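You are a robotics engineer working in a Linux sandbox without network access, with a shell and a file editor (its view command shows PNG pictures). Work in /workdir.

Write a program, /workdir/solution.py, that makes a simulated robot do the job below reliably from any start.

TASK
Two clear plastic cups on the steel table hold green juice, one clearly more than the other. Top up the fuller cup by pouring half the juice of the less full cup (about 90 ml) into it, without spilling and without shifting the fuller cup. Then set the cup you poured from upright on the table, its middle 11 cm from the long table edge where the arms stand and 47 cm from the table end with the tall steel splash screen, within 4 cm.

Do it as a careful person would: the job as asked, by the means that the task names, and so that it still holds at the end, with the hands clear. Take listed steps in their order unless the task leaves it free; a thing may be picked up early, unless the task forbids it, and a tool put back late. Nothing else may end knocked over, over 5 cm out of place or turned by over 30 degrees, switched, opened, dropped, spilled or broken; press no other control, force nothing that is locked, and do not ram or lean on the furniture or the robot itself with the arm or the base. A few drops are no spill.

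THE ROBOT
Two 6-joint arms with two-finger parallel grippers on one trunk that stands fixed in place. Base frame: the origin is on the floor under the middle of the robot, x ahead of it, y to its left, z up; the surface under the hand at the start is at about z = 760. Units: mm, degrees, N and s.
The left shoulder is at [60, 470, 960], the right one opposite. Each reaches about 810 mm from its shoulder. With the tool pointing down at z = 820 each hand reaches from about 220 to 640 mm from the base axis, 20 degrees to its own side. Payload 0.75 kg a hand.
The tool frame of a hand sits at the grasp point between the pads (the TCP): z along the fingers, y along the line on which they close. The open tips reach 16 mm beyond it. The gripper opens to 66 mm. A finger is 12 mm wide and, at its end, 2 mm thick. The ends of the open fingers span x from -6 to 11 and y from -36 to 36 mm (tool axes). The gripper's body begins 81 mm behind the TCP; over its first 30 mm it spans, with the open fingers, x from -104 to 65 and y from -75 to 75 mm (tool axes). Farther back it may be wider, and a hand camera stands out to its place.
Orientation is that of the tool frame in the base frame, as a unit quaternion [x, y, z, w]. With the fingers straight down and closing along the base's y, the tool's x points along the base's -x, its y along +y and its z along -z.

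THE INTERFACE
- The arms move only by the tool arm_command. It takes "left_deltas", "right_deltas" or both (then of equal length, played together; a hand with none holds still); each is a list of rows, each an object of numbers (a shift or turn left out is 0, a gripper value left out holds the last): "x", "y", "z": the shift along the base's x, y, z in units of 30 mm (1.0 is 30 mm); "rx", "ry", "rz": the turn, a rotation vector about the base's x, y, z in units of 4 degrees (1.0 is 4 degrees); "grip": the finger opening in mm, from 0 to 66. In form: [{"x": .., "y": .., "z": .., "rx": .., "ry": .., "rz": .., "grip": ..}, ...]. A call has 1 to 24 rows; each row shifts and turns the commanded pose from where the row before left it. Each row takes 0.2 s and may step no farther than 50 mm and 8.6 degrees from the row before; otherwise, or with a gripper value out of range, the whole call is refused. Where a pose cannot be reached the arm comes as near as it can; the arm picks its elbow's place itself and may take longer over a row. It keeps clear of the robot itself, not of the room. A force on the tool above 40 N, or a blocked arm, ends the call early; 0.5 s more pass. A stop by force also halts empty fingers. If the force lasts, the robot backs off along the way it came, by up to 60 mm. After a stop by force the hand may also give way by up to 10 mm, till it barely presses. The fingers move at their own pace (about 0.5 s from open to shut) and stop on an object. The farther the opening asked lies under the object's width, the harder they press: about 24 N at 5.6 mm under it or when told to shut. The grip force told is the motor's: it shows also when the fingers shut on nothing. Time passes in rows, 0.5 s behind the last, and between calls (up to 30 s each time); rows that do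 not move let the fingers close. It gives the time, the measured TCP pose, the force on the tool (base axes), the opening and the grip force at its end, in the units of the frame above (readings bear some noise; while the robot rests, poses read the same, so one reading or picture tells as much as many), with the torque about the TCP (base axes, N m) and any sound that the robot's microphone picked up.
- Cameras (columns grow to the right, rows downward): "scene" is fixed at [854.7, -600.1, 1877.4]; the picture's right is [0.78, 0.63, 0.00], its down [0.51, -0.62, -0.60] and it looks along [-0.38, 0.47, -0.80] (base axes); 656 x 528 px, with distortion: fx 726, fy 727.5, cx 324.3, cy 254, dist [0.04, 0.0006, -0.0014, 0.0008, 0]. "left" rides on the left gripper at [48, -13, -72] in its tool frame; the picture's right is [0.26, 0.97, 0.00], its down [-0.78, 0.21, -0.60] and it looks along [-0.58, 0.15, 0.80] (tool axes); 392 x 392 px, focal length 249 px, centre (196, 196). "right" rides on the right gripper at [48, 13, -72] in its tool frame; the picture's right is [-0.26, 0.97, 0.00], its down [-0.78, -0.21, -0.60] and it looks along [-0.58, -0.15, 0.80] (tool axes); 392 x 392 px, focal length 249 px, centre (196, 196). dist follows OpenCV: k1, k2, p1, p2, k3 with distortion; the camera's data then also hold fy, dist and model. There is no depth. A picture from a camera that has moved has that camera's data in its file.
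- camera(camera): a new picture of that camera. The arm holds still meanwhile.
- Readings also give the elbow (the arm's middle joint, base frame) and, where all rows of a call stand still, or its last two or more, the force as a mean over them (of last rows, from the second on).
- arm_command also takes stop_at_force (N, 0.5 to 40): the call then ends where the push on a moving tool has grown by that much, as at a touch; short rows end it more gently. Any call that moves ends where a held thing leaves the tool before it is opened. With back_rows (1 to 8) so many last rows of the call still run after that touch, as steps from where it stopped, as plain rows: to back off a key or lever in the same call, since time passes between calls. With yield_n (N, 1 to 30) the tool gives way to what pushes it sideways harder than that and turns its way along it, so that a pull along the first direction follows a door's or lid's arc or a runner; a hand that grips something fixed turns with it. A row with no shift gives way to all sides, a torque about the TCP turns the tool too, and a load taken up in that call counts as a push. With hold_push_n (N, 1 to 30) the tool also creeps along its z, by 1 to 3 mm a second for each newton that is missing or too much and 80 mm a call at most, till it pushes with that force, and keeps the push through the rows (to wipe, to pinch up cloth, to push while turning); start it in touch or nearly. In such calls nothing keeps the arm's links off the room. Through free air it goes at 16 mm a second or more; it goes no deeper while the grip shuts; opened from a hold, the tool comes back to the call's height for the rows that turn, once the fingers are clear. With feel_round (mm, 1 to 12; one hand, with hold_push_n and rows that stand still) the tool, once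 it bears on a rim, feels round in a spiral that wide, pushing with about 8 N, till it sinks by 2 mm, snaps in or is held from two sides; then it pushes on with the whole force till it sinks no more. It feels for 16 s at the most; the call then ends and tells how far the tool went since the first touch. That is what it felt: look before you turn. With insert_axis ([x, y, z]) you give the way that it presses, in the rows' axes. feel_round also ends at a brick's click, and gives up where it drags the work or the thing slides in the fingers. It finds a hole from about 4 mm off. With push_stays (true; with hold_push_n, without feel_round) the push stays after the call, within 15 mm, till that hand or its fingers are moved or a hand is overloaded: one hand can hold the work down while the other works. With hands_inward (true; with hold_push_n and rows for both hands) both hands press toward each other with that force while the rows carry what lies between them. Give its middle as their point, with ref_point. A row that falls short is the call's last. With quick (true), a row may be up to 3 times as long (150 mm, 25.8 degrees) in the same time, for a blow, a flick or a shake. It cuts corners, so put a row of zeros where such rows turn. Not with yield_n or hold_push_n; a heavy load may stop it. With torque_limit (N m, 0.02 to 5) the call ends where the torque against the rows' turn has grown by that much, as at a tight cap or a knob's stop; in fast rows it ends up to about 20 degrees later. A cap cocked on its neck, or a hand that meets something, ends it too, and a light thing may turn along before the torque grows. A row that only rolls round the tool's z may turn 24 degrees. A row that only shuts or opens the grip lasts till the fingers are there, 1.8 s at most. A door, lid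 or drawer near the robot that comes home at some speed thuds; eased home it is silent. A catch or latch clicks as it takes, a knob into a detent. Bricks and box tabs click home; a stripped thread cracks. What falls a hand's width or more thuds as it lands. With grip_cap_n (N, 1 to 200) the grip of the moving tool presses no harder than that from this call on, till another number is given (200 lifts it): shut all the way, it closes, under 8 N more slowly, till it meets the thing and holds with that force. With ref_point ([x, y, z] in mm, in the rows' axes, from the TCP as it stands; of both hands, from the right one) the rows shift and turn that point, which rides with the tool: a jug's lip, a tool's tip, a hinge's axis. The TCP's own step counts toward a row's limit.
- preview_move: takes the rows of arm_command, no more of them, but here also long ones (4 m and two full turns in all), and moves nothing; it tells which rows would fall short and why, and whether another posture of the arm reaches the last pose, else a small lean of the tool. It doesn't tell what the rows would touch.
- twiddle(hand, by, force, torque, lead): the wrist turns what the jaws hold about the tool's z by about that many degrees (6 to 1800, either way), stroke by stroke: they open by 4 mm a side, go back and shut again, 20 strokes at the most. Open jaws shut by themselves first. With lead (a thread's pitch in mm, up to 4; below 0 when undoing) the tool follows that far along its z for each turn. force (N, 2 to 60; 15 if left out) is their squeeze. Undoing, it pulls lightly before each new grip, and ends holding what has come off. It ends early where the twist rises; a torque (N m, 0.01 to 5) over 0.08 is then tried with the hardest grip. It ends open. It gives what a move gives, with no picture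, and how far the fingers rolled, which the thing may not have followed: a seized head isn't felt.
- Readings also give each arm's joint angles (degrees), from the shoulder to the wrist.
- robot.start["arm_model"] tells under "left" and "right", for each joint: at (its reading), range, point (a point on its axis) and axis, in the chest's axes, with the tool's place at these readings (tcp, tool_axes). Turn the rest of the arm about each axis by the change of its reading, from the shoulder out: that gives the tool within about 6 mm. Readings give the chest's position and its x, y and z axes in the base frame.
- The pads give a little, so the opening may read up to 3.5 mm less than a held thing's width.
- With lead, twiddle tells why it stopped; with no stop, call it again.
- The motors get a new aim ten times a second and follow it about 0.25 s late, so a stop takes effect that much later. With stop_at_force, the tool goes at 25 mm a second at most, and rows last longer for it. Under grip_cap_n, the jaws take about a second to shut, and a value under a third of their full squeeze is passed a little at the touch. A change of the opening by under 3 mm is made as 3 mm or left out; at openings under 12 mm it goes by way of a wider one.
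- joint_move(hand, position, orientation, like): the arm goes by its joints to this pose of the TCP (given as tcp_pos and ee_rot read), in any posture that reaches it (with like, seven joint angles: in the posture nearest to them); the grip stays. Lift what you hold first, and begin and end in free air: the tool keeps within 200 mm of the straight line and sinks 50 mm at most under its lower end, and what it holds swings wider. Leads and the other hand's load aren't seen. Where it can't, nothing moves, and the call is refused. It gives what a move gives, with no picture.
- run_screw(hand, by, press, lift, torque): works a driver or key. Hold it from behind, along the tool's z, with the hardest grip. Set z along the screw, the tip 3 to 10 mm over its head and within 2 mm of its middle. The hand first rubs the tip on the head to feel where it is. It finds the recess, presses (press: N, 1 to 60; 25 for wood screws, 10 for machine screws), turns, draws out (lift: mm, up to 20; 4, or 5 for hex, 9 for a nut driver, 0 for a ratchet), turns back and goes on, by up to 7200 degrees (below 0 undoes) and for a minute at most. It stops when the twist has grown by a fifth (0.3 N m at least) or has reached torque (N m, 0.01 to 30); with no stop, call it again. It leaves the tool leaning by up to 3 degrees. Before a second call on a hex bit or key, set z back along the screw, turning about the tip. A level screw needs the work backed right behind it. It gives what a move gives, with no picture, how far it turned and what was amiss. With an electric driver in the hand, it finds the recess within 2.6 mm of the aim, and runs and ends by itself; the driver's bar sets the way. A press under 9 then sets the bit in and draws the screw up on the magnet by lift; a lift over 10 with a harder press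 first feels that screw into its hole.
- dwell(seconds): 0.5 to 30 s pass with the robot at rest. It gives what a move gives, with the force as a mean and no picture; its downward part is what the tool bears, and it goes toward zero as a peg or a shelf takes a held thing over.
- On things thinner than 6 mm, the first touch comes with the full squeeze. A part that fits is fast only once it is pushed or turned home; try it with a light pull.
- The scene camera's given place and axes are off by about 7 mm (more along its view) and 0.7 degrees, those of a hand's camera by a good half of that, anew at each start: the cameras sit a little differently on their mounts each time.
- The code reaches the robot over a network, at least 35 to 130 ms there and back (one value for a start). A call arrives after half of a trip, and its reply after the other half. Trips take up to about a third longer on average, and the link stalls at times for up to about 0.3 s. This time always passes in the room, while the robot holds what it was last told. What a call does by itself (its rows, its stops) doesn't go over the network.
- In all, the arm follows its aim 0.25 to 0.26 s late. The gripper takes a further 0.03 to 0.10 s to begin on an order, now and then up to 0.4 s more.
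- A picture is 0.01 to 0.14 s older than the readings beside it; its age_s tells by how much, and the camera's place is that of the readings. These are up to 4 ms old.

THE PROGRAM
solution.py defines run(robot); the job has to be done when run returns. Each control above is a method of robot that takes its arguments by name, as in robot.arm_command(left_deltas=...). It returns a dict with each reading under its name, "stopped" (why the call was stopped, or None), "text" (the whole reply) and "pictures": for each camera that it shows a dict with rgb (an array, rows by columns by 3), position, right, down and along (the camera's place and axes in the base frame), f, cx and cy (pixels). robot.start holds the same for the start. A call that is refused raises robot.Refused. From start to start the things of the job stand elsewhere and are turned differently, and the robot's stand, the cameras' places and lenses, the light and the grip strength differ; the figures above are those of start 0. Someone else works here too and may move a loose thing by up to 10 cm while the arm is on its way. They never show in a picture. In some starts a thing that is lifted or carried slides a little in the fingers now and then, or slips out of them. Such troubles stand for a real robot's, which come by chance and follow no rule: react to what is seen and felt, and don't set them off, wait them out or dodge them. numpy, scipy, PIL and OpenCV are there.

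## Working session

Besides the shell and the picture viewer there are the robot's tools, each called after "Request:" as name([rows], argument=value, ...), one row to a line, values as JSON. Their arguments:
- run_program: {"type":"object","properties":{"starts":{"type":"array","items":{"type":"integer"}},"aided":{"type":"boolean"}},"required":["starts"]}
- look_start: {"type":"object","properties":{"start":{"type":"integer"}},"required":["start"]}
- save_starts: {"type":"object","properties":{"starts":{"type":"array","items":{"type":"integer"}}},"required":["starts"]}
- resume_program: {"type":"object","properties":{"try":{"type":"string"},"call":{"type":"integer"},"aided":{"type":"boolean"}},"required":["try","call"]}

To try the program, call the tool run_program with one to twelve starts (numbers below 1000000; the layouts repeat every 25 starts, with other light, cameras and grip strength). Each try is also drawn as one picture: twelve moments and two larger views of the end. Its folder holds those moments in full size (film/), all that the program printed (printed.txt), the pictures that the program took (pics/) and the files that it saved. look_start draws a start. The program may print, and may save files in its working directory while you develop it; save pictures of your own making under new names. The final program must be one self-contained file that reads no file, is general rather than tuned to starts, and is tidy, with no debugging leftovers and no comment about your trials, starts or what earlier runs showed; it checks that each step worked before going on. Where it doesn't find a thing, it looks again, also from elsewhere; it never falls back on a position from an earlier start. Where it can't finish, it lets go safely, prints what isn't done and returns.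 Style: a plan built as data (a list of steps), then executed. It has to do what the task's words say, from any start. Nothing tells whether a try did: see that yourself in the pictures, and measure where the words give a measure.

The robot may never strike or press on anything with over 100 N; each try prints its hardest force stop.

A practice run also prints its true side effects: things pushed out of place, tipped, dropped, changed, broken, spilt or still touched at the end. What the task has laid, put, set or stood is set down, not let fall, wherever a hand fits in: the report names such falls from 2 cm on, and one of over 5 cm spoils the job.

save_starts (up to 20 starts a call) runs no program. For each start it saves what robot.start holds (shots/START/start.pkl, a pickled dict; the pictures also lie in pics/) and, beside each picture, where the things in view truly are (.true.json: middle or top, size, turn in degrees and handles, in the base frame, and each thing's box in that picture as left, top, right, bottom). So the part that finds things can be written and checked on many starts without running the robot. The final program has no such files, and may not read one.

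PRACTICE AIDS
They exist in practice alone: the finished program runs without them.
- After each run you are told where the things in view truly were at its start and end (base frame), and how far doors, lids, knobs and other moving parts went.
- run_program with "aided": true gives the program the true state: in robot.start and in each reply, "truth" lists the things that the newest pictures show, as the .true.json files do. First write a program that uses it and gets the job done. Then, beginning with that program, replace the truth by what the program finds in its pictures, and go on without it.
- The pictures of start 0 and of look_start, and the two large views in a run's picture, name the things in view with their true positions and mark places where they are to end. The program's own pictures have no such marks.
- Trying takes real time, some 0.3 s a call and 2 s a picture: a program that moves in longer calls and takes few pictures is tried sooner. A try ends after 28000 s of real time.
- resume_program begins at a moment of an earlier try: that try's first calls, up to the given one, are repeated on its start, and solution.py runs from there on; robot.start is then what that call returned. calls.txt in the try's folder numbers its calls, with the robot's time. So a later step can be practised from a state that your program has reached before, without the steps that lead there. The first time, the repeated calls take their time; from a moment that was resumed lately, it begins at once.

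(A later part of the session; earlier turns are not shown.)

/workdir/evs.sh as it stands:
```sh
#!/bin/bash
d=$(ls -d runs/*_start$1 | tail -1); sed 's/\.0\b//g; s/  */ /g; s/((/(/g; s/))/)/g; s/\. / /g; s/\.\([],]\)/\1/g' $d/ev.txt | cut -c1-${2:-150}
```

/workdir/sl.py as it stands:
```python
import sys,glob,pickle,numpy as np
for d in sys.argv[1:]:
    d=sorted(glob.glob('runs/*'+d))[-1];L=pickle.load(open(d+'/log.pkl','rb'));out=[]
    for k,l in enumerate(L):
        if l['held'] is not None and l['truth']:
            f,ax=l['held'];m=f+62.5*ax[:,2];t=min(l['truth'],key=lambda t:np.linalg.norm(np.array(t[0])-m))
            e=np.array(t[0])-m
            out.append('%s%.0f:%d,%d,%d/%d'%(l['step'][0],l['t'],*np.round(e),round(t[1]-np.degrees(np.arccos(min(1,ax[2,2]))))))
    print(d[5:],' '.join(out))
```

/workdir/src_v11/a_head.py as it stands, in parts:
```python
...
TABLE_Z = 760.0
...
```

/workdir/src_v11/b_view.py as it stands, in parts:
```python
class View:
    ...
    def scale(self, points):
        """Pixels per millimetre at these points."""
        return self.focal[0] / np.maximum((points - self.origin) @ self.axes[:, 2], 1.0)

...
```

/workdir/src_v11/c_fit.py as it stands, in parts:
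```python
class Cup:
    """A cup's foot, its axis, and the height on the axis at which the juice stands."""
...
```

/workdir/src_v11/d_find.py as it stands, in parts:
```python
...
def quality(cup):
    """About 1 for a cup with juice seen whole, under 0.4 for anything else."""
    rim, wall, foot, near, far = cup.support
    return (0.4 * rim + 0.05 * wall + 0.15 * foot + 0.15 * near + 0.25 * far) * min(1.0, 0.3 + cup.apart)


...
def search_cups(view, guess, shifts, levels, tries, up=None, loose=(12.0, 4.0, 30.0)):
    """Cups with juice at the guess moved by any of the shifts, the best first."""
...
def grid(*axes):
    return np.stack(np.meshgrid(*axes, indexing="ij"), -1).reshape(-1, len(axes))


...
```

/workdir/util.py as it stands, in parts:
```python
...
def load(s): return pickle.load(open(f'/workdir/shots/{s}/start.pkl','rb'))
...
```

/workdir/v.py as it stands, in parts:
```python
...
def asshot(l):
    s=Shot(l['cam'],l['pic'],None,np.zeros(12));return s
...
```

```bash
cd /workdir; ./evs.sh 520 | sed -n 100,200p; cat v.py | head -60; cat t5.py; cat t13.py
```

```text
 ok cpu8 ('left', (-180), 'pitch 33')
STEP grasp t248
 shot 29 left t252 [([340, 61, 823], 0), ([403, -52, 823], 0)]
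 near [ 0.4 0 -0.2] [74.6 38.5 0 40.1 66.7]
 near [ 0.4 0 -0.2] [74.6 38.5 0 40.1 66.7]
 ok cpu0.3 8.2
STEP lift t256
 ok cpu0 
STEP carry t259
 shot 30 right t263 [([343, 55, 855], 6), ([403, -52, 823], 0)]
 scan right []
 shot 31 right t263 [([343, 55, 856], 6), ([403, -52, 823], 0)]
 scan right []
FAILED the fuller cup is not seen where it was
STEP carry t263
 shot 32 right t266 [([343, 55, 857], 6), ([403, -52, 823], 0)]
 scan right [([399.6, -46.6, 849.2]), 'L73.7 q0.90')]
 shot 33 right t272 [([344, 54, 859], 7), ([403, -52, 823], 0)]
 scan right [([400.2, -47.5, 849.9]), 'L74.6 q0.82')]
 ok cpu3.3 Way(merit=(19.013580714092157), room=(26.332197204724736), heading=(-150), height=30, bow=40, lip=-20)
STEP pour t278
 shot 34 right t279 [([523, 16, 852], 10), ([403, -52, 823], 0)]
 scan right [([399.6, -47.5, 850 ]), 'L74.4 q0.80')]
 held [512.7 18.2 852.7] tilt 0.1 ([-4.1, 9.2, -2.3]), 'a8 d9.5 L51.3 q0.84') gap 5.4 poured 0
FAILED the cup hangs so that this way leaves no room to pour
STEP carry t279
FAILED there is no free way to a place for the cup
STEP carry t279
FAILED there is no free way to a place for the cup
fmax 34 el 46
import sys
from dbg import *
G=lib();globals().update(G)
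def shots(run): return pickle.load(open(glob.glob(f'runs/*{run}')[-1]+'/log.pkl' if not run.startswith('runs') else run+'/log.pkl','rb'))
def asshot(l):
    s=Shot(l['cam'],l['pic'],None,np.zeros(12));return s
if __name__=='__main__':
    L=shots(sorted(glob.glob('runs/*_start'+sys.argv[1]))[-1]);ims=[]
    for k in map(int,sys.argv[2:]):
        im=L[k]['pic']['rgb'].copy();im=cv2.resize(im,(392,int(392*im.shape[0]/im.shape[1])));cv2.putText(im,f"{k} {L[k]['step']}",(3,385),0,.5,(255,0,0),1);ims.append(im)
    mosaic(ims,min(4,len(ims)),'pics/m.png')
from dbg import *
import time
from multiprocessing import Pool
G=lib();globals().update(G)
def one(s):
    A,B,T=layout(s);C=T+[-310,540];bl=np.vstack([STAND,FIXTURES+np.r_[np.repeat(C,2),0,0]]);t=time.time()
    p=plan_grasp(A,C+GOAL,B,bl,plan_pour);t=time.time()-t
    if p is None: return f'{s} none {A} {B} {C+GOAL}'
    h,y=p;w=plan_pour(h,A,y,C+GOAL,B,bl);h2,_=h.with_lip(w.lip);r=plan_rest(h2,pouring(B,w.heading,0.)[0],w.heading,C+GOAL,B,bl)
    el=[h.joints(*standing(A,y))[2],h2.joints(*pouring(B,w.heading,np.array([0,20,45,60,75.]),w.height))[:,2].min(),h2.joints(*standing(C+GOAL,r.heading,30))[2]]
    return ' '.join(map(str,(s,h.side,'p%.0f'%angle_between(h.axes[:,2],-UP),y,'room %.0f'%min(w.room,h.standing_room(A,np.array([y]),bl,B)[0]),np.array(w[2:],int),np.array(r[2:5],int),'elbow',np.array(el,int),'%.1fs'%t)))
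print('\n'.join(Pool(2).map(one,range(25))))
from dbg import *
import time,sys
from multiprocessing import Pool
G=lib();globals().update(G)
class K:
    def __init__(s,p): s.place=np.array(p,float);s.lost=False
class J(Job):
    def __init__(s,A,B,C): s.cups=[K(A),K(B)];s.corner=np.array(C,float);s.corner_doubt=0;s.topped_up=False;s.stops=0
    def held_at(s): return s.at
def sim(a):
    s,seed=a;A,B,T=layout(s);r=np.random.default_rng(seed*100+s);C=T+[-310,540]
    if seed:
        while 1:
            a=r.uniform(0,6.3);d=r.uniform(40,100)*np.array([np.cos(a),np.sin(a)]);A2,B2=(A+d,B) if seed%2 else (A,B+d)
            if apart(A2,B2)>110 and min(A2[0],B2[0])>C[0]+40 and clearance(np.array([[*A2,800],[*B2,800]]),FIXTURES+np.r_[np.repeat(C,2),0,0]).min()>55: break
        A,B=A2,B2
    j=J(A,B,C);out=[];t=time.time()
    try:
        for n in range(5):
            j.hold,y=j.choose_grasp();j.at=j.source.place,y;o=j.hold.side[0]+'%.0f'%angle_between(j.hold.axes[:,2],-UP)
            if not j.topped_up:
                w=plan_pour(j.hold,*j.at,j.goal,B,j.blocks)
                if w.room<j.wanted_room: j.stops+=1
                else: j.hold=j.hold.with_lip(w.lip)[0];j.at=pouring(B,w.heading,0.)[0][:2],w.heading;j.topped_up=True;o+=' pour%.0f'%w.room+'H'*(w.height>50)
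            j.choose_rest();j.source.place=j.rest_place;out.append(o+' rest%.0f@%.0f'%(j.way.room,apart(j.rest_place,j.goal))+'H'*(j.way.height>50))
            if j.topped_up and apart(j.rest_place,j.goal)<22: break
        else: out.append('LOOP')
    except Failed as e: out.append('FAIL '+str(e)[:12])
    if seed and len(out)==1 and 'FAIL' not in out[0]: return ''
    return f'{s}/{seed} '+(f'{A.round()}{B.round()}{j.goal.round()} ' if seed else '')+', '.join(out)+' %.0fs'%(time.time()-t)
R=Pool(2).map(sim,[(s,int(k)) for k in sys.argv[1:] for s in range(25)],1)
print(len(R),'cases');print('\n'.join(x for x in R if x))
```

```bash
cd /workdir; cat src/b_view.py src/c_fit.py src/d_find.py src/g_sight.py
```

```text
class View:
    """A picture with its camera."""

    def __init__(self, picture):
        self.rgb = np.asarray(picture["rgb"], np.float32)
        self.origin = np.array(picture["position"], float)
        axes = np.stack([picture["right"], picture["down"], picture["along"]], 1)
        self.axes = Rotation.from_matrix(axes).as_matrix()
        self.focal = np.array([picture["f"], picture.get("fy", picture["f"])])
        self.centre = np.array([picture["cx"], picture["cy"]]) - 0.5
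        self.dist = np.array(picture.get("dist", np.zeros(5)), float)
        red, green, blue = np.moveaxis(self.rgb, 2, 0)
        self.white = 0.6 * blue + 0.4 * red
        self.light = green
        self.green = green - 0.5 * (red + blue)

    @cached_property
    def cues(self):
        """Three images from 0 to 1: thin bright lines, edges of juice, and juice."""
        def smooth(image, sigma):
            return cv2.GaussianBlur(image, (0, 0), sigma)

        def slope(image):
            image = smooth(image, 0.8)
            return np.hypot(cv2.Sobel(image, -1, 1, 0), cv2.Sobel(image, -1, 0, 1)) / 8

        bright = cv2.morphologyEx(smooth(self.white, 0.6), cv2.MORPH_TOPHAT, np.ones((7, 7), np.uint8))
        juice = np.clip((smooth(self.green, 1.0) - 12) / 10, 0, 1) * (self.light > self.rgb[..., 0])
        edges = np.maximum(slope(self.green), 0.8 * slope(self.light)) * cv2.dilate(juice, np.ones((3, 3), np.uint8))
        return smooth(np.clip((bright - 4) / 25, 0, 1), 1.0), smooth(np.clip((edges - 1.5) / 5, 0, 1), 1.0), juice

    def project(self, points):
        local = (points - self.origin) @ self.axes
        depth = np.maximum(local[..., 2], 1.0)
        x, y = local[..., 0] / depth, local[..., 1] / depth
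        k1, k2, p1, p2, k3 = self.dist
        r2 = np.minimum(x * x + y * y, 2.0)
        gain = 1 + r2 * (k1 + r2 * (k2 + r2 * k3))
        bent = np.stack([x * gain + 2 * p1 * x * y + p2 * (r2 + 2 * x * x),
                         y * gain + 2 * p2 * x * y + p1 * (r2 + 2 * y * y)], -1)
        return bent * self.focal + self.centre

    def scale(self, points):
        """Pixels per millimetre at these points."""
        return self.focal[0] / np.maximum((points - self.origin) @ self.axes[:, 2], 1.0)

    def aside(self, a, b):
        """How far two points are apart across the line of sight."""
        return np.linalg.norm(np.cross(a - b, unit(b - self.origin)))

    def inside(self, pixels, margin=2):
        height, width = self.rgb.shape[:2]
        return np.all((pixels >= margin) & (pixels <= [width - 1 - margin, height - 1 - margin]), -1)

    @staticmethod
    def sample(image, pixels):
        flat = pixels.reshape(-1, pixels.shape[-2], 2).astype(np.float32)
        parts = [cv2.remap(image, part[..., 0], part[..., 1], cv2.INTER_LINEAR, borderMode=cv2.BORDER_REPLICATE)
                 for part in np.array_split(flat, 1 + len(flat) // 30000)]
        return np.concatenate(parts).reshape(pixels.shape[:-1])


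class Cup:
    """A cup's foot, its axis, and the height on the axis at which the juice stands."""

    def __init__(self, foot, axis=UP, level=60.0):
        self.foot, self.axis, self.level = np.array(foot, float), unit(np.array(axis, float)), float(level)
        self.axes = aligning(UP, self.axis)

    def points(self, radius, angle, height):
        local = np.stack(np.broadcast_arrays(radius * np.cos(angle), radius * np.sin(angle), height), -1)
        return self.foot + local @ self.axes.T

    @property
    def mouth(self):
        return self.foot + CUP_H * self.axis

    def shore(self, angle, up):
        """Height of the juice's edge on the wall, where its surface is square to up."""
        n = up @ self.axes
        side = n[0] * np.cos(angle) + n[1] * np.sin(angle)
        return (n[2] * self.level - JUICE_R * side) / np.maximum(n[2] + TAPER * side, 0.02)

    def facing(self, eye):
        """Middle and half width of the angles at which the wall's outside faces the eye."""
        x, y, z = (eye - self.foot) @ self.axes
        return np.arctan2(y, x), np.arccos(np.clip((WALL_R + TAPER * z) / max(np.hypot(x, y), 1e-6), -1, 1))


RIM, WALL, FOOT, SHORE_NEAR, SHORE_FAR = range(5)


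def outline_samples(cup, view, up, with_juice=True):
    """Kind, angle and height of points on the lines that the cup shows in this view."""
    middle, half = cup.facing(view.origin)
    ring = np.linspace(-np.pi, np.pi, 72, endpoint=False)
    samples = [(RIM, middle + a, RIM_Z) for a in ring]
    if half > 0.5:
        samples += [(WALL, middle + side * half, z) for side in (-1, 1) for z in np.linspace(12, 104, 14)]
        samples += [(FOOT, middle + a, 1.0) for a in ring[::2] if abs(a) < half - 0.1]
    if with_juice:
        for a in ring:
            z = cup.shore(middle + a, up)
            if 5 < z < CUP_H - 8 and abs(abs(a) - half) > 0.12:
                samples.append((SHORE_NEAR if abs(a) < half else SHORE_FAR, middle + a, z))
    kind, angle, height = np.array(samples).T
    return kind.astype(int), angle, height


def outline_points(cup, up, kind, angle, height):
    wet = kind >= SHORE_NEAR
    height = np.where(wet, cup.shore(angle, up), height)
    radius = np.where(kind == RIM, RIM_R, np.where(wet, JUICE_R, WALL_R) + TAPER * height)
    return cup.points(radius, angle, height)


def line_strengths(view, cup, up, samples, reach, step=0.25):
    """How much the picture looks like each line, at offsets across it. Also the pixels and normals."""
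    kind, angle, height = samples
    points = outline_points(cup, up, *samples)
    pixels = view.project(points)
    ahead = outline_points(cup, up, kind, angle + 0.01 * (kind != WALL), height + 0.5 * (kind == WALL))
    along = unit(view.project(ahead) - pixels + 1e-9)
    normal = along[:, ::-1] * [1, -1]
    inward = view.project(cup.points(0.0, 0.0, cup.level)) - pixels
    normal *= np.where(np.sum(normal * inward, 1) < 0, -1, 1)[:, None]
    offsets = np.arange(-reach, reach + 0.01, step)
    across = pixels[:, None] + offsets[:, None] * normal[:, None]

    def beside(image, gap):
        at = across + (np.reshape(gap, (-1, 1)) * normal)[:, None]
        return sum(view.sample(image, at + k * along[:, None]) for k in (-1.0, 0.0, 1.0)) / 3

    half_bead = np.where(kind == RIM, 0.5 * BEAD * view.scale(points), 0.3)
    gap = half_bead + 1.3
    crest = (beside(view.white, 0.5 * half_bead) + beside(view.white, -0.5 * half_bead)) / 2
    a, b = beside(view.white, gap), beside(view.white, -gap)
    ridge = crest - (a + b) / 2 - 0.3 * np.abs(a - b)
    inner, outer = beside(view.light, 1.2), beside(view.light, -1.2)
    green_in, green_out = beside(view.green, 1.2), beside(view.green, -1.2)
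    on_juice = np.clip((green_in - 10) / 10, 0, 1)
    near = (inner - outer) * on_juice * np.clip((green_out - 6) / 8, 0, 1) * (outer > 0.55 * inner)
    far = (green_in - green_out + 0.4 * np.maximum(inner - outer, 0)) * on_juice
    strength = np.where((kind < SHORE_NEAR)[:, None], ridge, np.where((kind == SHORE_NEAR)[:, None], near, far))
    return np.maximum(strength, 0) * view.inside(across, 3), offsets, pixels, normal


def fit_cup(view, guess, up=None, loose=(30.0, 6.0, 30.0), reaches=(5, 4, 3, 2, 2, 1.5), with_juice=True):
    """Pull a cup's outline onto the picture. With no up, the cup stands upright in truth.

    loose tells how far off the guess may be in place, lean and level.
    The result carries support: for each kind of line, the share that was found.
    """
    spread = np.repeat(loose, (3, 2, 1))

    def varied(x):
        axis = guess.axes @ np.array([np.radians(x[3]), np.radians(x[4]), 1.0])
        return Cup(guess.foot + x[:3] + 90 * (guess.axis - unit(axis)), axis, guess.level + x[5])

    def plumb(cup):
        return cup.axis if up is None else up

    x = np.zeros(6)
    for reach in reaches:
        cup = varied(x)
        samples = outline_samples(cup, view, plumb(cup), with_juice)
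        strength, offsets, pixels, normal = line_strengths(view, cup, plumb(cup), samples, reach + 1)
        peak = (strength >= np.roll(strength, 1, 1)) & (strength >= np.roll(strength, -1, 1))
        peak[:, [0, -1]] = False
        best = np.argmax(peak * np.sqrt(strength) * np.exp(-0.5 * (offsets / reach) ** 2), 1)
        rows = np.arange(len(best))
        found = strength[rows, best] * peak[rows, best]
        target = pixels + offsets[best][:, None] * normal
        weight = np.sqrt(np.clip((found - 2) / 12, 0, 1))
        scatter = max(0.35, reach / 5)

        def misfit(x):
            cup = varied(x)
            return np.sum((view.project(outline_points(cup, plumb(cup), *samples)) - target) * normal, 1)

        error = misfit(x)
        slopes = np.stack([(misfit(x + 0.05 * e) - error) / 0.05 for e in np.eye(6)], 1)
        step = np.zeros(6)
        for softness in (4, 2, 1, 1, 1, 1):
            w = (weight / scatter) ** 2 / (1 + ((error + slopes @ step) / (1.5 * softness * scatter)) ** 2) ** 2
            normal_matrix = slopes.T @ (w[:, None] * slopes) + np.diag(spread ** -2.0)
            step = -np.linalg.solve(normal_matrix, slopes.T @ (w * error) + x / spread ** 2)
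        x = x + step
    cup = varied(x)
    hit = (found > 4) & (np.abs(misfit(x)) < 0.8)
    kinds = samples[0] == np.arange(5)[:, None]
    shown = np.maximum((kinds & view.inside(pixels, 5)).sum(1), 0.65 * kinds.sum(1))
    cup.support = np.minimum((kinds & hit).sum(1) / np.maximum(shown, 8), 1)
    middle, half = cup.facing(view.origin)
    side, height = grid([-1, 1], np.linspace(20, 120, 8)).T
    beside = view.project(cup.points(WALL_R + 9 + TAPER * height, middle + side * max(half, 1.2), height))
    cup.apart = 1 - view.sample(view.cues[2], beside[None]).mean()
    cup.doubt = np.sqrt(np.diag(np.linalg.inv(normal_matrix)))
    return cup


def juice_height(view, cup, up):
    """The level at which the juice's edge fits the picture best."""
    levels = np.arange(10.0, 114.0, 1.5)
    middle, half = cup.facing(view.origin)
    level, side = grid(levels, np.linspace(-np.pi, np.pi, 30, endpoint=False)).T
    stack = Cup(cup.foot, cup.axis)
    stack.level = level
    height = stack.shore(middle + side, up)
    kind = np.where(np.abs(side) < half, SHORE_NEAR, SHORE_FAR)
    strength = line_strengths(view, stack, up, (kind, middle + side, height), 0.5, 0.5)[0].max(1)
    strength = np.minimum(strength, 40) * (height > 3) * (height < CUP_H - 6)
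    return levels[np.argmax(strength.reshape(len(levels), -1).sum(1))]


def likeness(view, guess, shifts, levels, up):
    """For each shift of the guess: how much the picture shows a rim over juice, and at which level."""
    ring = np.linspace(0, 2 * np.pi, 32, endpoint=False)

    def mean_on(image, points):
        pixels = view.project(points + shifts[:, None])
        return (view.sample(image, pixels) * view.inside(pixels)).mean(1)

    ridges, juice_edges, juice = view.cues
    scores = []
    for level in levels:
        height = np.clip(Cup(guess.foot, guess.axis, level).shore(ring, up), 0, CUP_H)
        shore = guess.points(JUICE_R + TAPER * height, ring, height)
        surface = 0.7 * shore[::4] + 0.3 * shore.mean(0)
        scores.append(mean_on(juice, surface) * (0.2 + mean_on(juice_edges, shore)))
    scores = np.array(scores)
    rim = mean_on(ridges, guess.points(RIM_R, ring, RIM_Z))
    return scores.max(0) * (0.2 + rim), np.asarray(levels)[scores.argmax(0)]


def quality(cup):
    """About 1 for a cup with juice seen whole, under 0.4 for anything else."""
    rim, wall, foot, near, far = cup.support
    return (0.4 * rim + 0.05 * wall + 0.15 * foot + 0.15 * near + 0.25 * far) * min(1.0, 0.3 + cup.apart)


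def with_best_level(view, cup, up, loose):
    level = juice_height(view, cup, cup.axis if up is None else up)
    if abs(level - cup.level) < 2.5:
        return cup
    return fit_cup(view, Cup(cup.foot, cup.axis, level), up, loose, (3, 2, 2, 1.5))


def with_best_distance(view, cup, loose):
    """Fit a standing cup again from nearer, farther and higher, where lines may have been mistaken, and keep the best."""
    for _ in range(3 if quality(cup) < 0.9 else 0):
        sight = cup.mouth - 20 * cup.axis - view.origin
        starts = [Cup(cup.foot + share * sight + lift * cup.axis, cup.axis, cup.level - lift)
                  for share, lift in ((-0.14, 0), (-0.07, 0), (0.06, 0), (-0.03, 7))]
        others = [fit_cup(view, start, None, loose, (7, 5, 4, 3, 2, 2, 1.5)) for start in starts]
        best = max((with_best_level(view, other, None, loose) for other in others), key=quality)
        if quality(best) < quality(cup) + 0.02:
            break
        cup = best
    return cup


def search_cups(view, guess, shifts, levels, tries, up=None, loose=(12.0, 4.0, 30.0)):
    """Cups with juice at the guess moved by any of the shifts, the best first."""
    plumb = guess.axis if up is None else up
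    wet = guess.points(12.0, np.arange(4) * np.pi / 2, 0.6 * np.min(levels))
    pixels = view.project(wet + shifts[:, None])
    shifts = shifts[(view.sample(view.cues[2], pixels).max(1) > 0.3) | (len(levels) < 4)]
    if len(shifts) == 0:
        return []
    scores, best_levels = likeness(view, guess, shifts, levels, plumb)
    places = view.project(guess.mouth + shifts)
    cups = []
    for _ in range(tries):
        k = np.argmax(scores)
        if scores[k] <= 0.03:
            break
        start = Cup(guess.foot + shifts[k], guess.axis, best_levels[k])
        scores[np.linalg.norm(places - places[k], axis=1) < 9 * view.scale(start.mouth)] = 0
        cup = fit_cup(view, start, up, loose)
        if quality(cup) > 0.25 and len(levels) > 1:
            cup = with_best_level(view, cup, up, loose)
        cups.append(cup)
    return distinct(view, cups)


def distinct(view, cups):
    """The cups, the best first, without those that explain the same part of the picture as a better one."""
    kept = []
    for cup in sorted(cups, key=quality, reverse=True):
        if all(np.linalg.norm(cup.mouth - other.mouth) > 70 and view.aside(cup.mouth, other.mouth) > 25 for other in kept):
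            kept.append(cup)
    return kept


def grid(*axes):
    return np.stack(np.meshgrid(*axes, indexing="ij"), -1).reshape(-1, len(axes))


def standing_cups(view, middle, span, tries):
    """Cups with juice that stand on the table within span of middle."""
    step = 2.0 / view.scale(np.array([*middle[:2], TABLE_Z + 90])).clip(0.45, 1.0)
    shifts = grid(np.arange(-span[0], span[0], step), np.arange(-span[1], span[1], step), [0.0])
    cups = search_cups(view, Cup([*middle[:2], TABLE_Z]), shifts, np.arange(24.0, 112.0, 5.0), tries)
    cups = distinct(view, [with_best_distance(view, cup, (12.0, 4.0, 30.0)) for cup in cups[:4] if quality(cup) > 0.28])
    return [cup for cup in cups if quality(cup) > 0.4 and abs(cup.foot[2] - TABLE_Z) < 45 and cup.level < 108]


def juice_volume(level, tilt=0.0):
    """Millilitres under a surface that meets the cup's axis at level, with the cup at this tilt."""
    z = np.linspace(0.25, CUP_H - 0.25, 250)
    radius = JUICE_R + TAPER * z
    chord = np.clip((z - level) / max(np.tan(np.radians(tilt)), 0.005) / radius, -1, 1)
    return float(np.sum(radius ** 2 * (np.arccos(chord) - chord * np.sqrt(1 - chord ** 2)))) * 0.5 / 1000


def brim_level(tilt):
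    return CUP_H - (JUICE_R + TAPER * CUP_H) * np.tan(np.radians(tilt))


def level_for(volume, tilt=0.0):
    return min(brentq(lambda level: juice_volume(level, tilt) - volume, -900, 900), brim_level(tilt))


def brim_tilt(volume):
    """The tilt at which this much juice just reaches the lip."""
    return brentq(lambda tilt: juice_volume(brim_level(tilt), tilt) - volume, 0, 88)


class Shot(View):
    """A view whose camera's pose can be corrected: by six joint offsets, a turn and a shift on its mount."""

    def __init__(self, camera, picture, joints, errors):
        super().__init__(picture)
        self.camera, self.joints, self.told = camera, joints, (self.origin, self.axes)
        self.origin, self.axes = self.corrected(errors)

    def corrected(self, errors):
        origin, axes = self.told
        if self.joints is not None:
            (tcp, true_tcp), (tool, true_tool) = arm_pose(self.camera, [self.joints, self.joints + errors[:6]])[2:]
            change = true_tool @ tool.T
            origin, axes = true_tcp + change @ (origin - tcp), change @ axes
        return origin + axes @ errors[9:], axes @ turned(errors[6:9])


class Sighting:
    """A standing cup in a shot, kept in the camera's frame. Sightings with one label are of a cup that stayed put."""

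    labels = count()

    def __init__(self, shot, cup):
        self.shot, self.level, self.quality, self.doubt = shot, cup.level, quality(cup), np.max(cup.doubt[3:5])
        self.offset, self.axis = (cup.foot + 90 * cup.axis - shot.origin) @ shot.axes, cup.axis @ shot.axes
        self.label = next(self.labels)

    @property
    def middle(self):
        return self.shot.origin + self.shot.axes @ self.offset

    @property
    def place(self):
        return self.middle[:2]

    def misfit(self, origin, axes, place):
        """How far it is from standing upright at that place, seen from that pose, in units of its own scatter."""
        miss = origin + axes @ self.offset - [*place, TABLE_Z + 90]
        distance = np.linalg.norm(self.offset)
        ray = axes @ self.offset / distance
        return np.r_[(miss - (miss @ ray) * ray) / 1.5, miss @ ray / (1 + distance / 110),
                     (axes @ self.axis)[:2] / np.radians(0.5 + self.doubt)]


class Calibration:
    """Errors of the arms and cameras, from the rule that cups stand upright and still on the table."""

    CAMERAS = SIDES + ("scene",)
    SPREAD = np.r_[np.tile(np.repeat([0.5, 1.9, 0.35, 2.5], 3), 2), np.ones(6), np.repeat(0.5, 3), 5, 5, 9]

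    def __init__(self):
        self.errors = dict(zip(self.CAMERAS, np.zeros((3, 12))))
        self.sightings, self.places = [], {}

    def solve(self):
        """Fit the errors. A sighting that does not fit its fellows is of a cup that was moved, and is set apart."""
        while self.sightings:
            misses = self.adjust()
            if misses.max() < 6:
                return
            worst = self.sightings[np.argmax(misses)]
            if sum(sighting.label == worst.label for sighting in self.sightings) > 1:
                worst.label = next(Sighting.labels)
            else:
                self.sightings.remove(worst)

    def adjust(self):
        places = {sighting.label: sighting.place for sighting in self.sightings}
        shots = list({id(sighting.shot): sighting.shot for sighting in self.sightings}.values())

        def misfit(x):
            errors, at = dict(zip(self.CAMERAS, x[:36].reshape(3, 12))), dict(zip(places, x[36:].reshape(-1, 2)))
            poses = {shot: shot.corrected(errors[shot.camera]) for shot in shots}
            return np.concatenate([x[:36] / self.SPREAD] + [s.misfit(*poses[s.shot], at[s.label]) for s in self.sightings])

        fit = least_squares(misfit, np.concatenate([*self.errors.values(), *places.values()]),
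                            loss="soft_l1", f_scale=2.0, max_nfev=15, ftol=1e-3)
        self.errors = dict(zip(self.CAMERAS, fit.x[:36].reshape(3, 12)))
        self.places = dict(zip(places, fit.x[36:].reshape(-1, 2)))
        for shot in shots:
            self.correct(shot)
        return np.linalg.norm(fit.fun[36:].reshape(-1, 6)[:, :4], axis=1)

    def correct(self, shot):
        shot.origin, shot.axes = shot.corrected(self.errors[shot.camera])


def looking(side, eyes, target, row, picture_down=UP):
    """Postures that put the hand's camera at each eye, with the target in the picture's middle column at row."""
    ray = unit(target - eyes)
    right = unit(np.cross(picture_down, ray))
    camera = np.stack([right, np.cross(ray, right), ray], -1) @ rot("x", np.degrees(np.arctan((row - 196) / 249)))
    place, axes = camera_mount(side)
    tool = camera @ axes.T
    return joints_for(side, eyes - tool @ place, tool)


def behind_fingers(side, u, v):
    """Whether the open fingers may cover these pixels of their hand's camera."""
    u = u if side == "left" else 392 - u
    return (v > 106) & (u < 134 - 0.5 * np.maximum(v - 155, 0)) | (u > 254 + 0.13 * (v - 170)) & (v > 148 + 0.3 * (u - 260))


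def in_sight(side, q, points, hiders):
    """For each posture and point: whether the hand's camera sees it, past its own fingers and the balls."""
    _, _, tcp, tool = arm_pose(side, q)
    place, axes = camera_mount(side)
    eyes = tcp + tool @ place
    rays = points - eyes[:, None]
    local = rays @ (tool @ axes)
    u, v = np.moveaxis(196 + 249 * local[..., :2] / np.maximum(local[..., 2:], 1), -1, 0)
    seen = (np.abs(u - 196) < 180) & (np.abs(v - 196) < 180) & ~behind_fingers(side, u, v)
    centres = hiders[0] - eyes[:, None]
    along = unit(rays) @ np.swapaxes(centres, 1, 2)
    across = np.sum(centres ** 2, -1)[:, None] - along ** 2
    return seen & ~np.any((across < hiders[1] ** 2) & (along > 0) & (along < np.linalg.norm(rays, axis=-1)[..., None]), -1)


def cup_marks(foot, axis, heights=(0, 60, CUP_H)):
    """Points round a cup, to judge a view by."""
    angle, height = grid(np.arange(8) * np.pi / 4, heights).T
    return Cup(foot, axis).points(WALL_R + TAPER * height, angle, height)


def join_balls(*sets):
    flat = [(centres.reshape(-1, 3), np.broadcast_to(radii, centres.shape[:-1]).ravel()) for centres, radii in sets]
    return np.concatenate([centres for centres, _ in flat]), np.concatenate([radii for _, radii in flat])


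def cup_balls(place):
    return CUP_BALLS[:, :3] + [place[0], place[1], TABLE_Z], CUP_BALLS[:, 3]
```

```bash
cd /workdir; python3 v.py 520 9 10 12 13 14 15 22 24 30 32 33 34; python3 t5.py; python3 sl.py 520 | head -50
```

```text
0 right p33 -45.0 room 34 [-60  30   0   0] [-45  30   0] elbow [75 80 73] 2.8s
1 right p33 -15.0 room 34 [-60  30   0   0] [-45  30   0] elbow [68 85 73] 1.5s
2 right p33 0.0 room 40 [-45  30   0  20] [ 0 30  0] elbow [72 91 75] 2.5s
3 right p33 -60.0 room 42 [-60  30   0  20] [-30  30   0] elbow [81 76 71] 2.3s
4 right p33 45.0 room 36 [-60  30   0   0] [-30  30   0] elbow [73 68 72] 2.8s
5 right p33 60.0 room 38 [-60  30  40  20] [ 0 30  0] elbow [79 70 75] 1.9s
6 left p42 90.0 room 27 [ 30  30 -40   0] [90 30 40] elbow [104  71  99] 2.1s
7 right p42 -15.0 room 18 [-45  30   0  20] [-30  30   0] elbow [60 95 72] 2.4s
8 right p33 -45.0 room 31 [-60  30   0   0] [-15  30   0] elbow [74 65 67] 2.9s
9 right p33 -30.0 room 20 [-30  30   0   0] [ 0 30  0] elbow [64 88 59] 2.9s
10 right p33 -30.0 room 32 [-60  30   0   0] [-30  30   0] elbow [69 72 72] 1.7s
11 right p42 -45.0 room 26 [-45  30   0  20] [-15  30   0] elbow [68 85 63] 5.8s
12 right p33 45.0 room 38 [-60  30   0   0] [-30  30   0] elbow [73 76 72] 1.5s
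13 right p33 -45.0 room 24 [-45  30   0   0] [-30  30   0] elbow [66 92 72] 2.6s
14 left p33 -75.0 room 26 [-135   30    0  -20] [-105   30    0] elbow [115  66 116] 2.1s
15 right p42 -30.0 room 25 [-45  30   0  20] [-30  30   0] elbow [64 86 72] 4.3s
16 right p42 -60.0 room 38 [-45  30   0  40] [-15  30   0] elbow [71 75 68] 3.5s
17 left p33 75.0 room 27 [ 30  30 -90   0] [75 30 40] elbow [ 83  67 106] 0.9s
18 right p33 -45.0 room 35 [-45  30   0  40] [15 30  0] elbow [70 68 73] 3.0s
19 right p50 -15.0 room 12 [-45  30 -90  40] [-15  30   0] elbow [60 73 76] 2.0s
20 left p33 -90.0 room 24 [-150   30    0  -20] [-105   30    0] elbow [122  63 114] 3.8s
21 right p42 -60.0 room 26 [-60  30   0   0] [-60  30   0] elbow [91 71 67] 3.1s
22 right p42 -15.0 room 27 [-45  30 -40  20] [-15  30   0] elbow [67 73 63] 3.5s
23 right p42 -60.0 room 20 [-45  30   0  20] [ 0 30  0] elbow [66 83 60] 6.8s
24 left p42 -60.0 room 20 [-150   30    0  -20] [-105   30    0] elbow [ 89  59 117] 1.4s
014_start520 c82:8,2,3/10 p88:9,-1,4/10 p88:9,-1,4/10 c93:9,0,3/10 c97:9,0,2/10 p101:10,-2,3/10 p108:11,-4,1/3 c120:8,-2,-1/2 c124:9,-6,0/1 c177:6,-5,-1/7 p183:9,0,0/6 p190:13,-6,1/5 p195:12,-6,1/3 c208:8,-7,-2/3 c211:6,-5,0/1 c263:7,-4,-1/6 c263:7,-4,0/6 c266:6,-3,0/6 c272:7,-3,0/6 p279:10,-2,-1/10
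```

View /workdir/pics/m.png

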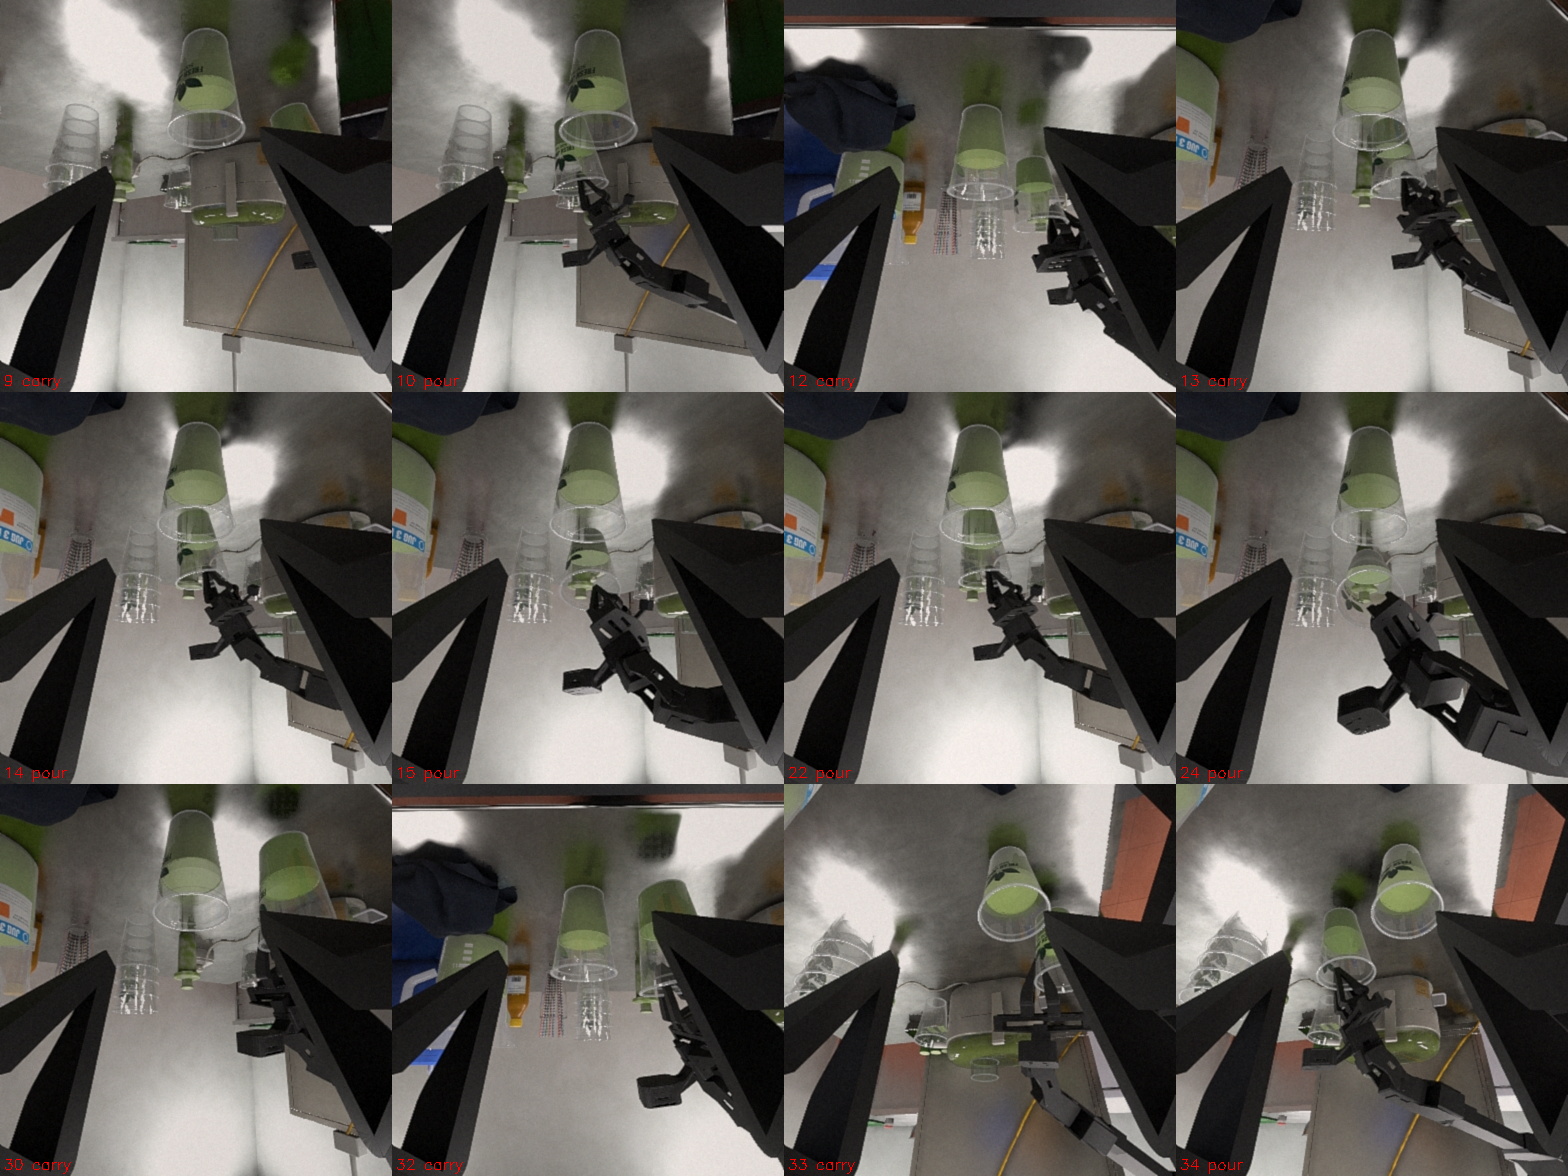

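```bash
cd /workdir; cat dev_tail.py; cat dbg.py | head -60; cat sl.py; cat t12.py
```

```text
import pickle as _pk, time as _tm, traceback as _tb
LOG=[];EV=[];_run=run
np.set_printoptions(precision=1,suppress=True,linewidth=200)
def tcups(r): return [(t['centre'],t.get('tilt')) for t in (r.truth or []) if t['name']=='plastic cup' and t['centre'][0]<720 and t['centre'][1]<330][:2]
def ev(*a): EV.append(' '.join(str(x) for x in a))
class Spy:
    def __init__(s,r): s._r=r;s.start=r.start;s.Refused=r.Refused;s.truth=r.start.get('truth');s.t=0;s.fmax=0;s.step=''
    def camera(s,camera):
        r=s._r.camera(camera=camera);s.truth=r.get('truth');s.t=r.get('t',s.t);return r
    def arm_command(s,**k):
        r=s._r.arm_command(**k);s.t=r['t'];s.last=r
        s.fmax=max(s.fmax,*(np.linalg.norm(r[h+'_contact_force']) for h in SIDES))
        s.el=min(getattr(s,'el',99),*(abs(r[h+'_joint angles'][3]) for h in SIDES))
        if 'sound' in r['text'] or r['stopped']: ev('TEXT',s.t,r['stopped'],[l for l in r['text'].split('\n') if 'sound' in l])
        return r
def _wrap(cls,name,after):
    f=getattr(cls,name)
    def g(self,*a,**k):
        r=f(self,*a,**k);after(self,r,*a,**k);return r
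    setattr(cls,name,g)
def _shot(j,s,*a,**k):
    LOG.append(dict(step=j.robot.step,cam=s.camera,t=j.robot.t,truth=tcups(j.robot),joints=s.joints,told=s.told,pic=dict(rgb=s.rgb.astype(np.uint8),position=s.origin,right=s.axes[:,0],down=s.axes[:,1],along=s.axes[:,2],f=s.focal[0],fy=s.focal[1],cx=s.centre[0]+.5,cy=s.centre[1]+.5,dist=s.dist),held=j.held if getattr(j,'hold',None) else None))
    ev(' shot',len(LOG)-1,s.camera,'t%.0f'%j.robot.t,tcups(j.robot))
_wrap(Cell,'shot',_shot)
_wrap(Cell,'scan',lambda j,r,s,*a:ev('  scan',s.camera,[(x.middle,'L%.1f q%.2f'%(x.level,x.quality)) for x in r]))
_wrap(Job,'find_held',lambda j,c,shot,wide,least=0:ev('  held',j.held[0]+62.5*j.held[1][:,2],'tilt %.1f'%angle_between(j.held[1][:,2],UP),c and (c.mouth-j.held[0]-CUP_H*j.held[1][:,2],'a%.0f d%.1f L%.1f q%.2f'%(shot.aside(c.mouth,j.held[0]+CUP_H*j.held[1][:,2]),angle_between(c.axis,j.held[1][:,2]),c.level,quality(c))),'gap',j.arms[j.hold.side]['finger_gap'],'poured %.0f'%j.poured))
_wrap(Job,'move_cup',lambda j,r,f,*a,**k:ev('  low %.0f'%(f[0][2]-760),j.held[0],j.arms[j.hold.side]['contact_force']) if j.robot.step=='set down' else None)
_fc=fit_cup
def fit_cup(v,g,up=None,loose=(30.,6.,30.),*a):
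    c=_fc(v,g,up,loose,*a)
    if loose==(6,1.5,5): ev('  near',c.mouth-g.mouth,c.support*100)
    return c
def _step(st):
    def act(j):
        j.robot.step=st.name;ev('STEP',st.name,'t%.0f'%j.robot.t);t=_tm.process_time()
        try: st.action(j)
        except Failed as e: ev('FAILED',e);raise
        ev(' ok cpu%.1f'%(_tm.process_time()-t),{'find the table':lambda:j.corner_estimates(),'confirm the table':lambda:(j.corner_estimates(),j.corner),'reach':lambda:(j.pinch.side,j.grasp_heading,'pitch %.0f'%angle_between(j.pinch.axes[:,2],-UP)),'grasp':lambda:j.arms[j.pinch.side]['finger_gap'],'carry':lambda:j.way,'bring':lambda:j.way}.get(st.name,lambda:'')())
    return st._replace(action=act)
PLAN=[_step(s) for s in PLAN]
def run(robot):
    robot=Spy(robot)
    try: _run(robot)
    finally:
        ev('fmax %.0f el %.0f'%(robot.fmax,robot.el));open('ev.txt','w').write('\n'.join(EV).replace('array','').replace('np.float64','')+'\n');_pk.dump(LOG,open('log.pkl','wb'))
from util import *
import glob
def lib(*names):
    g={}
    for f in sorted(glob.glob('/workdir/src/*.py')):
        if not names or f.split('/')[-1][0] in names: exec(compile(open(f).read(),f,'exec'),g)
    return g
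def draw(G,view,cups,size=320,up=None,text='',whole=False):
    if whole: lo=np.zeros(2);k=size/view.rgb.shape[0];sz=(int(view.rgb.shape[1]*k),size)
    else:
        P=np.vstack([view.project(c.points(50,np.linspace(0,6.3,12),z)) for c in cups for z in (0,125)])
        m=(P.min(0)+P.max(0))/2;w=np.ptp(P,axis=0).max()*1.1;k=size/w;lo=m-w/2;sz=(size,size)
    im=cv2.warpAffine(view.rgb.astype(np.uint8),np.array([[k,0,-lo[0]*k],[0,k,-lo[1]*k]]),sz,flags=cv2.INTER_CUBIC)
    for i,c in enumerate(cups):
        u=c.axis if up is None else up
        s=G['outline_samples'](c,view,u);px=(view.project(G['outline_points'](c,u,*s))-lo)*k
        for j,(p,kd) in enumerate(zip(px,s[0])):
            if j%2==0: cv2.circle(im,tuple(int(v) for v in np.round(p*4)),4,[(255,0,0),(255,0,255),(255,128,0),(0,0,255),(0,90,255)][kd],-1,cv2.LINE_AA,2)
    for i,t in enumerate(text.split('\n')):
        cv2.putText(im,t,(2,12+13*i),0,.4,(0,0,0),3);cv2.putText(im,t,(2,12+13*i),0,.4,(255,255,0),1)
    return im
np.set_printoptions(precision=2,suppress=True,linewidth=170)
import sys,glob,pickle,numpy as np
for d in sys.argv[1:]:
    d=sorted(glob.glob('runs/*'+d))[-1];L=pickle.load(open(d+'/log.pkl','rb'));out=[]
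    for k,l in enumerate(L):
        if l['held'] is not None and l['truth']:
            f,ax=l['held'];m=f+62.5*ax[:,2];t=min(l['truth'],key=lambda t:np.linalg.norm(np.array(t[0])-m))
            e=np.array(t[0])-m
            out.append('%s%.0f:%d,%d,%d/%d'%(l['step'][0],l['t'],*np.round(e),round(t[1]-np.degrees(np.arccos(min(1,ax[2,2]))))))
    print(d[5:],' '.join(out))
from v import *
import time
from multiprocessing import Pool
def items():
    out=[]
    for r in sorted(glob.glob('runs/*')):
        if int(r.split('/')[1][:3])<8 or not glob.glob(r+'/log.pkl'): continue
        L=pickle.load(open(r+'/log.pkl','rb'))
        for k,l in enumerate(L):
            if l['step'] in('find the cups','reach','carry') and l['cam']!='scene' and len(l['truth'])==2:
                if any(x['step']=='pour' for x in L[:k]): continue
                out.append((r,k,l))
    return out
def one(a):
    r,k,l=a
    p=dict(l['pic']);p['position']=l['told'][0];p['right'],p['down'],p['along']=l['told'][1].T
    s=Shot(l['cam'],p,None,np.zeros(12))
    T=np.array([t[0] for t in l['truth']],float)
    t=time.process_time();cups=standing_cups(s,T.mean(0),(220,260),10);t=time.process_time()-t
    res=[]
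    for i,lv in enumerate((52.4,74.2)):
        if abs(T[i][2]-823)>5: continue
        cs=[c for c in cups if np.linalg.norm((c.foot+62*c.axis-T[i])[:2])<70]
        res.append((r,k,l['step'],i,(cs[0].level-lv,quality(cs[0]),cs[0].support) if cs else None,t))
    return res
if __name__=='__main__':
    R=sum(Pool(2).map(one,items()),[])
    f=[x for x in R if x[4]]
    print(len(R),'found',len(f),'bad',sum(abs(x[4][0])>2 for x in f),'cpu %.2f'%np.mean([x[5] for x in R]),'meanq %.3f'%np.mean([x[4][1] for x in f]))
    for x in f:
        if abs(x[4][0])>1.2: print(x[0],x[1],x[2],x[3],'%.1f q%.2f'%x[4][:2],x[4][2])
    print('missed',[(x[0][-3:],x[1],x[2][:5],x[3]) for x in R if not x[4] and (x[2]!='reach' or x[3]==0)])
```

```bash
cd /workdir; cat > t14.py <<'E'
from v import *
import re
# the shots in which the fuller cup was missed
for r in sorted(glob.glob('runs/*')):
    if int(r.split('/')[1][:3])<11 or not glob.glob(r+'/log.pkl'): continue
    ev=open(r+'/ev.txt').read().split('\n');L=None
    for i,l in enumerate(ev):
        if l.startswith('FAILED the fuller cup is not seen'):
            L=L or pickle.load(open(r+'/log.pkl','rb'))
            js=[j for j in range(i) if ev[j].startswith(' shot')][-2:]
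            prev=[j for j in range(js[0]) if ev[j].startswith(' scan') or ev[j].startswith('  scan')][-1]
            print(r,'prev',ev[prev].strip()[:90])
            for j in js:
                k=int(ev[j].split()[1]);s=asshot(L[k]);T=np.array(L[k]['truth'][-1][0],float)
                print('   ',k,L[k]['step'],ev[j+1].strip()[:80],'| truth',T)
                guess=Cup([*T[:2],TABLE_Z]);step=2/s.scale(T).clip(.45,1)
                sh=grid(np.arange(-20,20,step),np.arange(-20,20,step),[0.])
                for c in search_cups(s,guess,sh,np.arange(24.,112,5),3): print('        ',c.foot+90*c.axis,'L%.1f q%.2f'%(c.level,quality(c)),c.support,'apart %.2f'%c.apart)
E
python3 t14.py
```

```text
runs/011_start408 prev scan left [(([ 511.3, -116.5,  850. ]), 'L73.5 q0.90')]
    12 pour scan left [(([ 511.2, -117. ,  849.5]), 'L73.9 q0.42')] | truth [ 514. -117.  823.]
         [ 511.23 -116.96  849.59] L73.8 q0.42 [0.69 0.64 1.   0.72 0.49] apart 0.31
    13 pour scan left [(([ 511.3, -117.2,  849.4]), 'L73.9 q0.42')] | truth [ 514. -117.  823.]
         [ 511.42 -117.26  849.36] L73.8 q0.43 [0.68 0.57 1.   0.72 0.54] apart 0.31
runs/011_start413 prev scan right [(([310.7,  74.2, 851.4]), 'L52.1 q0.70')]
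    9 carry scan left [(([404.1, -81.1, 842.8]), 'L73.8 q0.92')] | truth [393. -92. 823.]
         [404.11 -81.08 842.85] L73.8 q0.92 [1.   0.64 0.87 0.93 0.89] apart 1.00
    10 carry scan left [(([404.1, -81.1, 842.8]), 'L74.0 q0.93')] | truth [393. -92. 823.]
         [404.13 -80.96 842.9 ] L74.0 q0.93 [1.   0.68 0.87 0.93 0.92] apart 1.00
runs/011_start418 prev scan left [(([ 493. , -133. ,  849.3]), 'L74.0 q0.74')]
    12 pour scan left [] | truth [ 493. -133.  823.]
         [ 493.26 -133.96  848.58] L73.8 q0.39 [0.67 0.71 1.   0.83 0.65] apart 0.22
    13 pour scan left [] | truth [ 493. -133.  823.]
         [ 493.12 -133.49  848.78] L73.9 q0.39 [0.65 0.71 1.   0.79 0.73] apart 0.22
runs/011_start421 prev scan left [(([ 600.4, -159. ,  851.9]), 'L73.9 q0.63')]
    12 pour scan left [] | truth [ 597. -156.  823.]
         [ 600.4  -159.88  851.36] L74.1 q0.34 [0.76 0.75 1.   0.41 0.68] apart 0.16
    13 pour scan left [] | truth [ 597. -156.  823.]
         [ 600.41 -159.67  851.6 ] L74.1 q0.33 [0.79 0.75 1.   0.48 0.68] apart 0.15
runs/014_start506 prev scan right [(([437.2, -37.2, 851.2]), 'L73.7 q0.88')]
    10 pour scan right [] | truth [440. -40. 823.]
         [436.87 -38.62 850.98] L73.7 q0.73 [0.96 0.39 0.67 0.66 0.51] apart 0.95
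    11 pour scan right [] | truth [440. -40. 823.]
runs/014_start507 prev scan left [(([ 438.4, -125.6,  849.4]), 'L73.9 q0.70')]
    12 pour scan left [] | truth [ 440. -129.  823.]
         [ 437.92 -125.16  849.49] L74.0 q0.35 [0.64 0.64 1.   0.69 0.54] apart 0.22
    13 pour scan left [] | truth [ 440. -129.  823.]
         [ 437.91 -125.01  849.46] L74.0 q0.34 [0.61 0.71 1.   0.62 0.54] apart 0.22
runs/014_start507 prev scan left [(([ 472.4, -132.3,  839.9]), 'L15.7 q0.47'), (([367.8, -58.6, 841.7]), 'L74.9 q
    15 carry scan left [(([340.6, -51.9, 839.4]), 'L77.6 q0.44')] | truth [ 440. -129.  823.]
         [ 441.24 -124.86  846.9 ] L74.2 q0.89 [1.   0.86 0.93 0.66 0.84] apart 1.00
    16 carry scan left [(([341. , -50.5, 839. ]), 'L78.8 q0.45')] | truth [ 440. -129.  823.]
         [ 441.23 -124.69  846.99] L74.2 q0.88 [1.   0.86 0.87 0.66 0.84] apart 1.00
runs/014_start520 prev scan right [(([399.9, -45. , 850.2]), 'L74.2 q0.79')]
    10 pour scan right [] | truth [403. -52. 823.]
    11 pour scan right [] | truth [403. -52. 823.]
runs/014_start520 prev scan left [(([336.2,  63.9, 849.9]), 'L52.4 q0.61')]
    30 carry scan right [] | truth [403. -52. 823.]
         [399.43 -45.48 852.46] L70.6 q0.48 [0.57 0.21 0.67 0.59 0.21] apart 1.00
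    31 carry scan right [] | truth [403. -52. 823.]
         [396.91 -46.84 853.1 ] L73.1 q0.56 [0.71 0.29 0.6  0.69 0.26] apart 1.00
```

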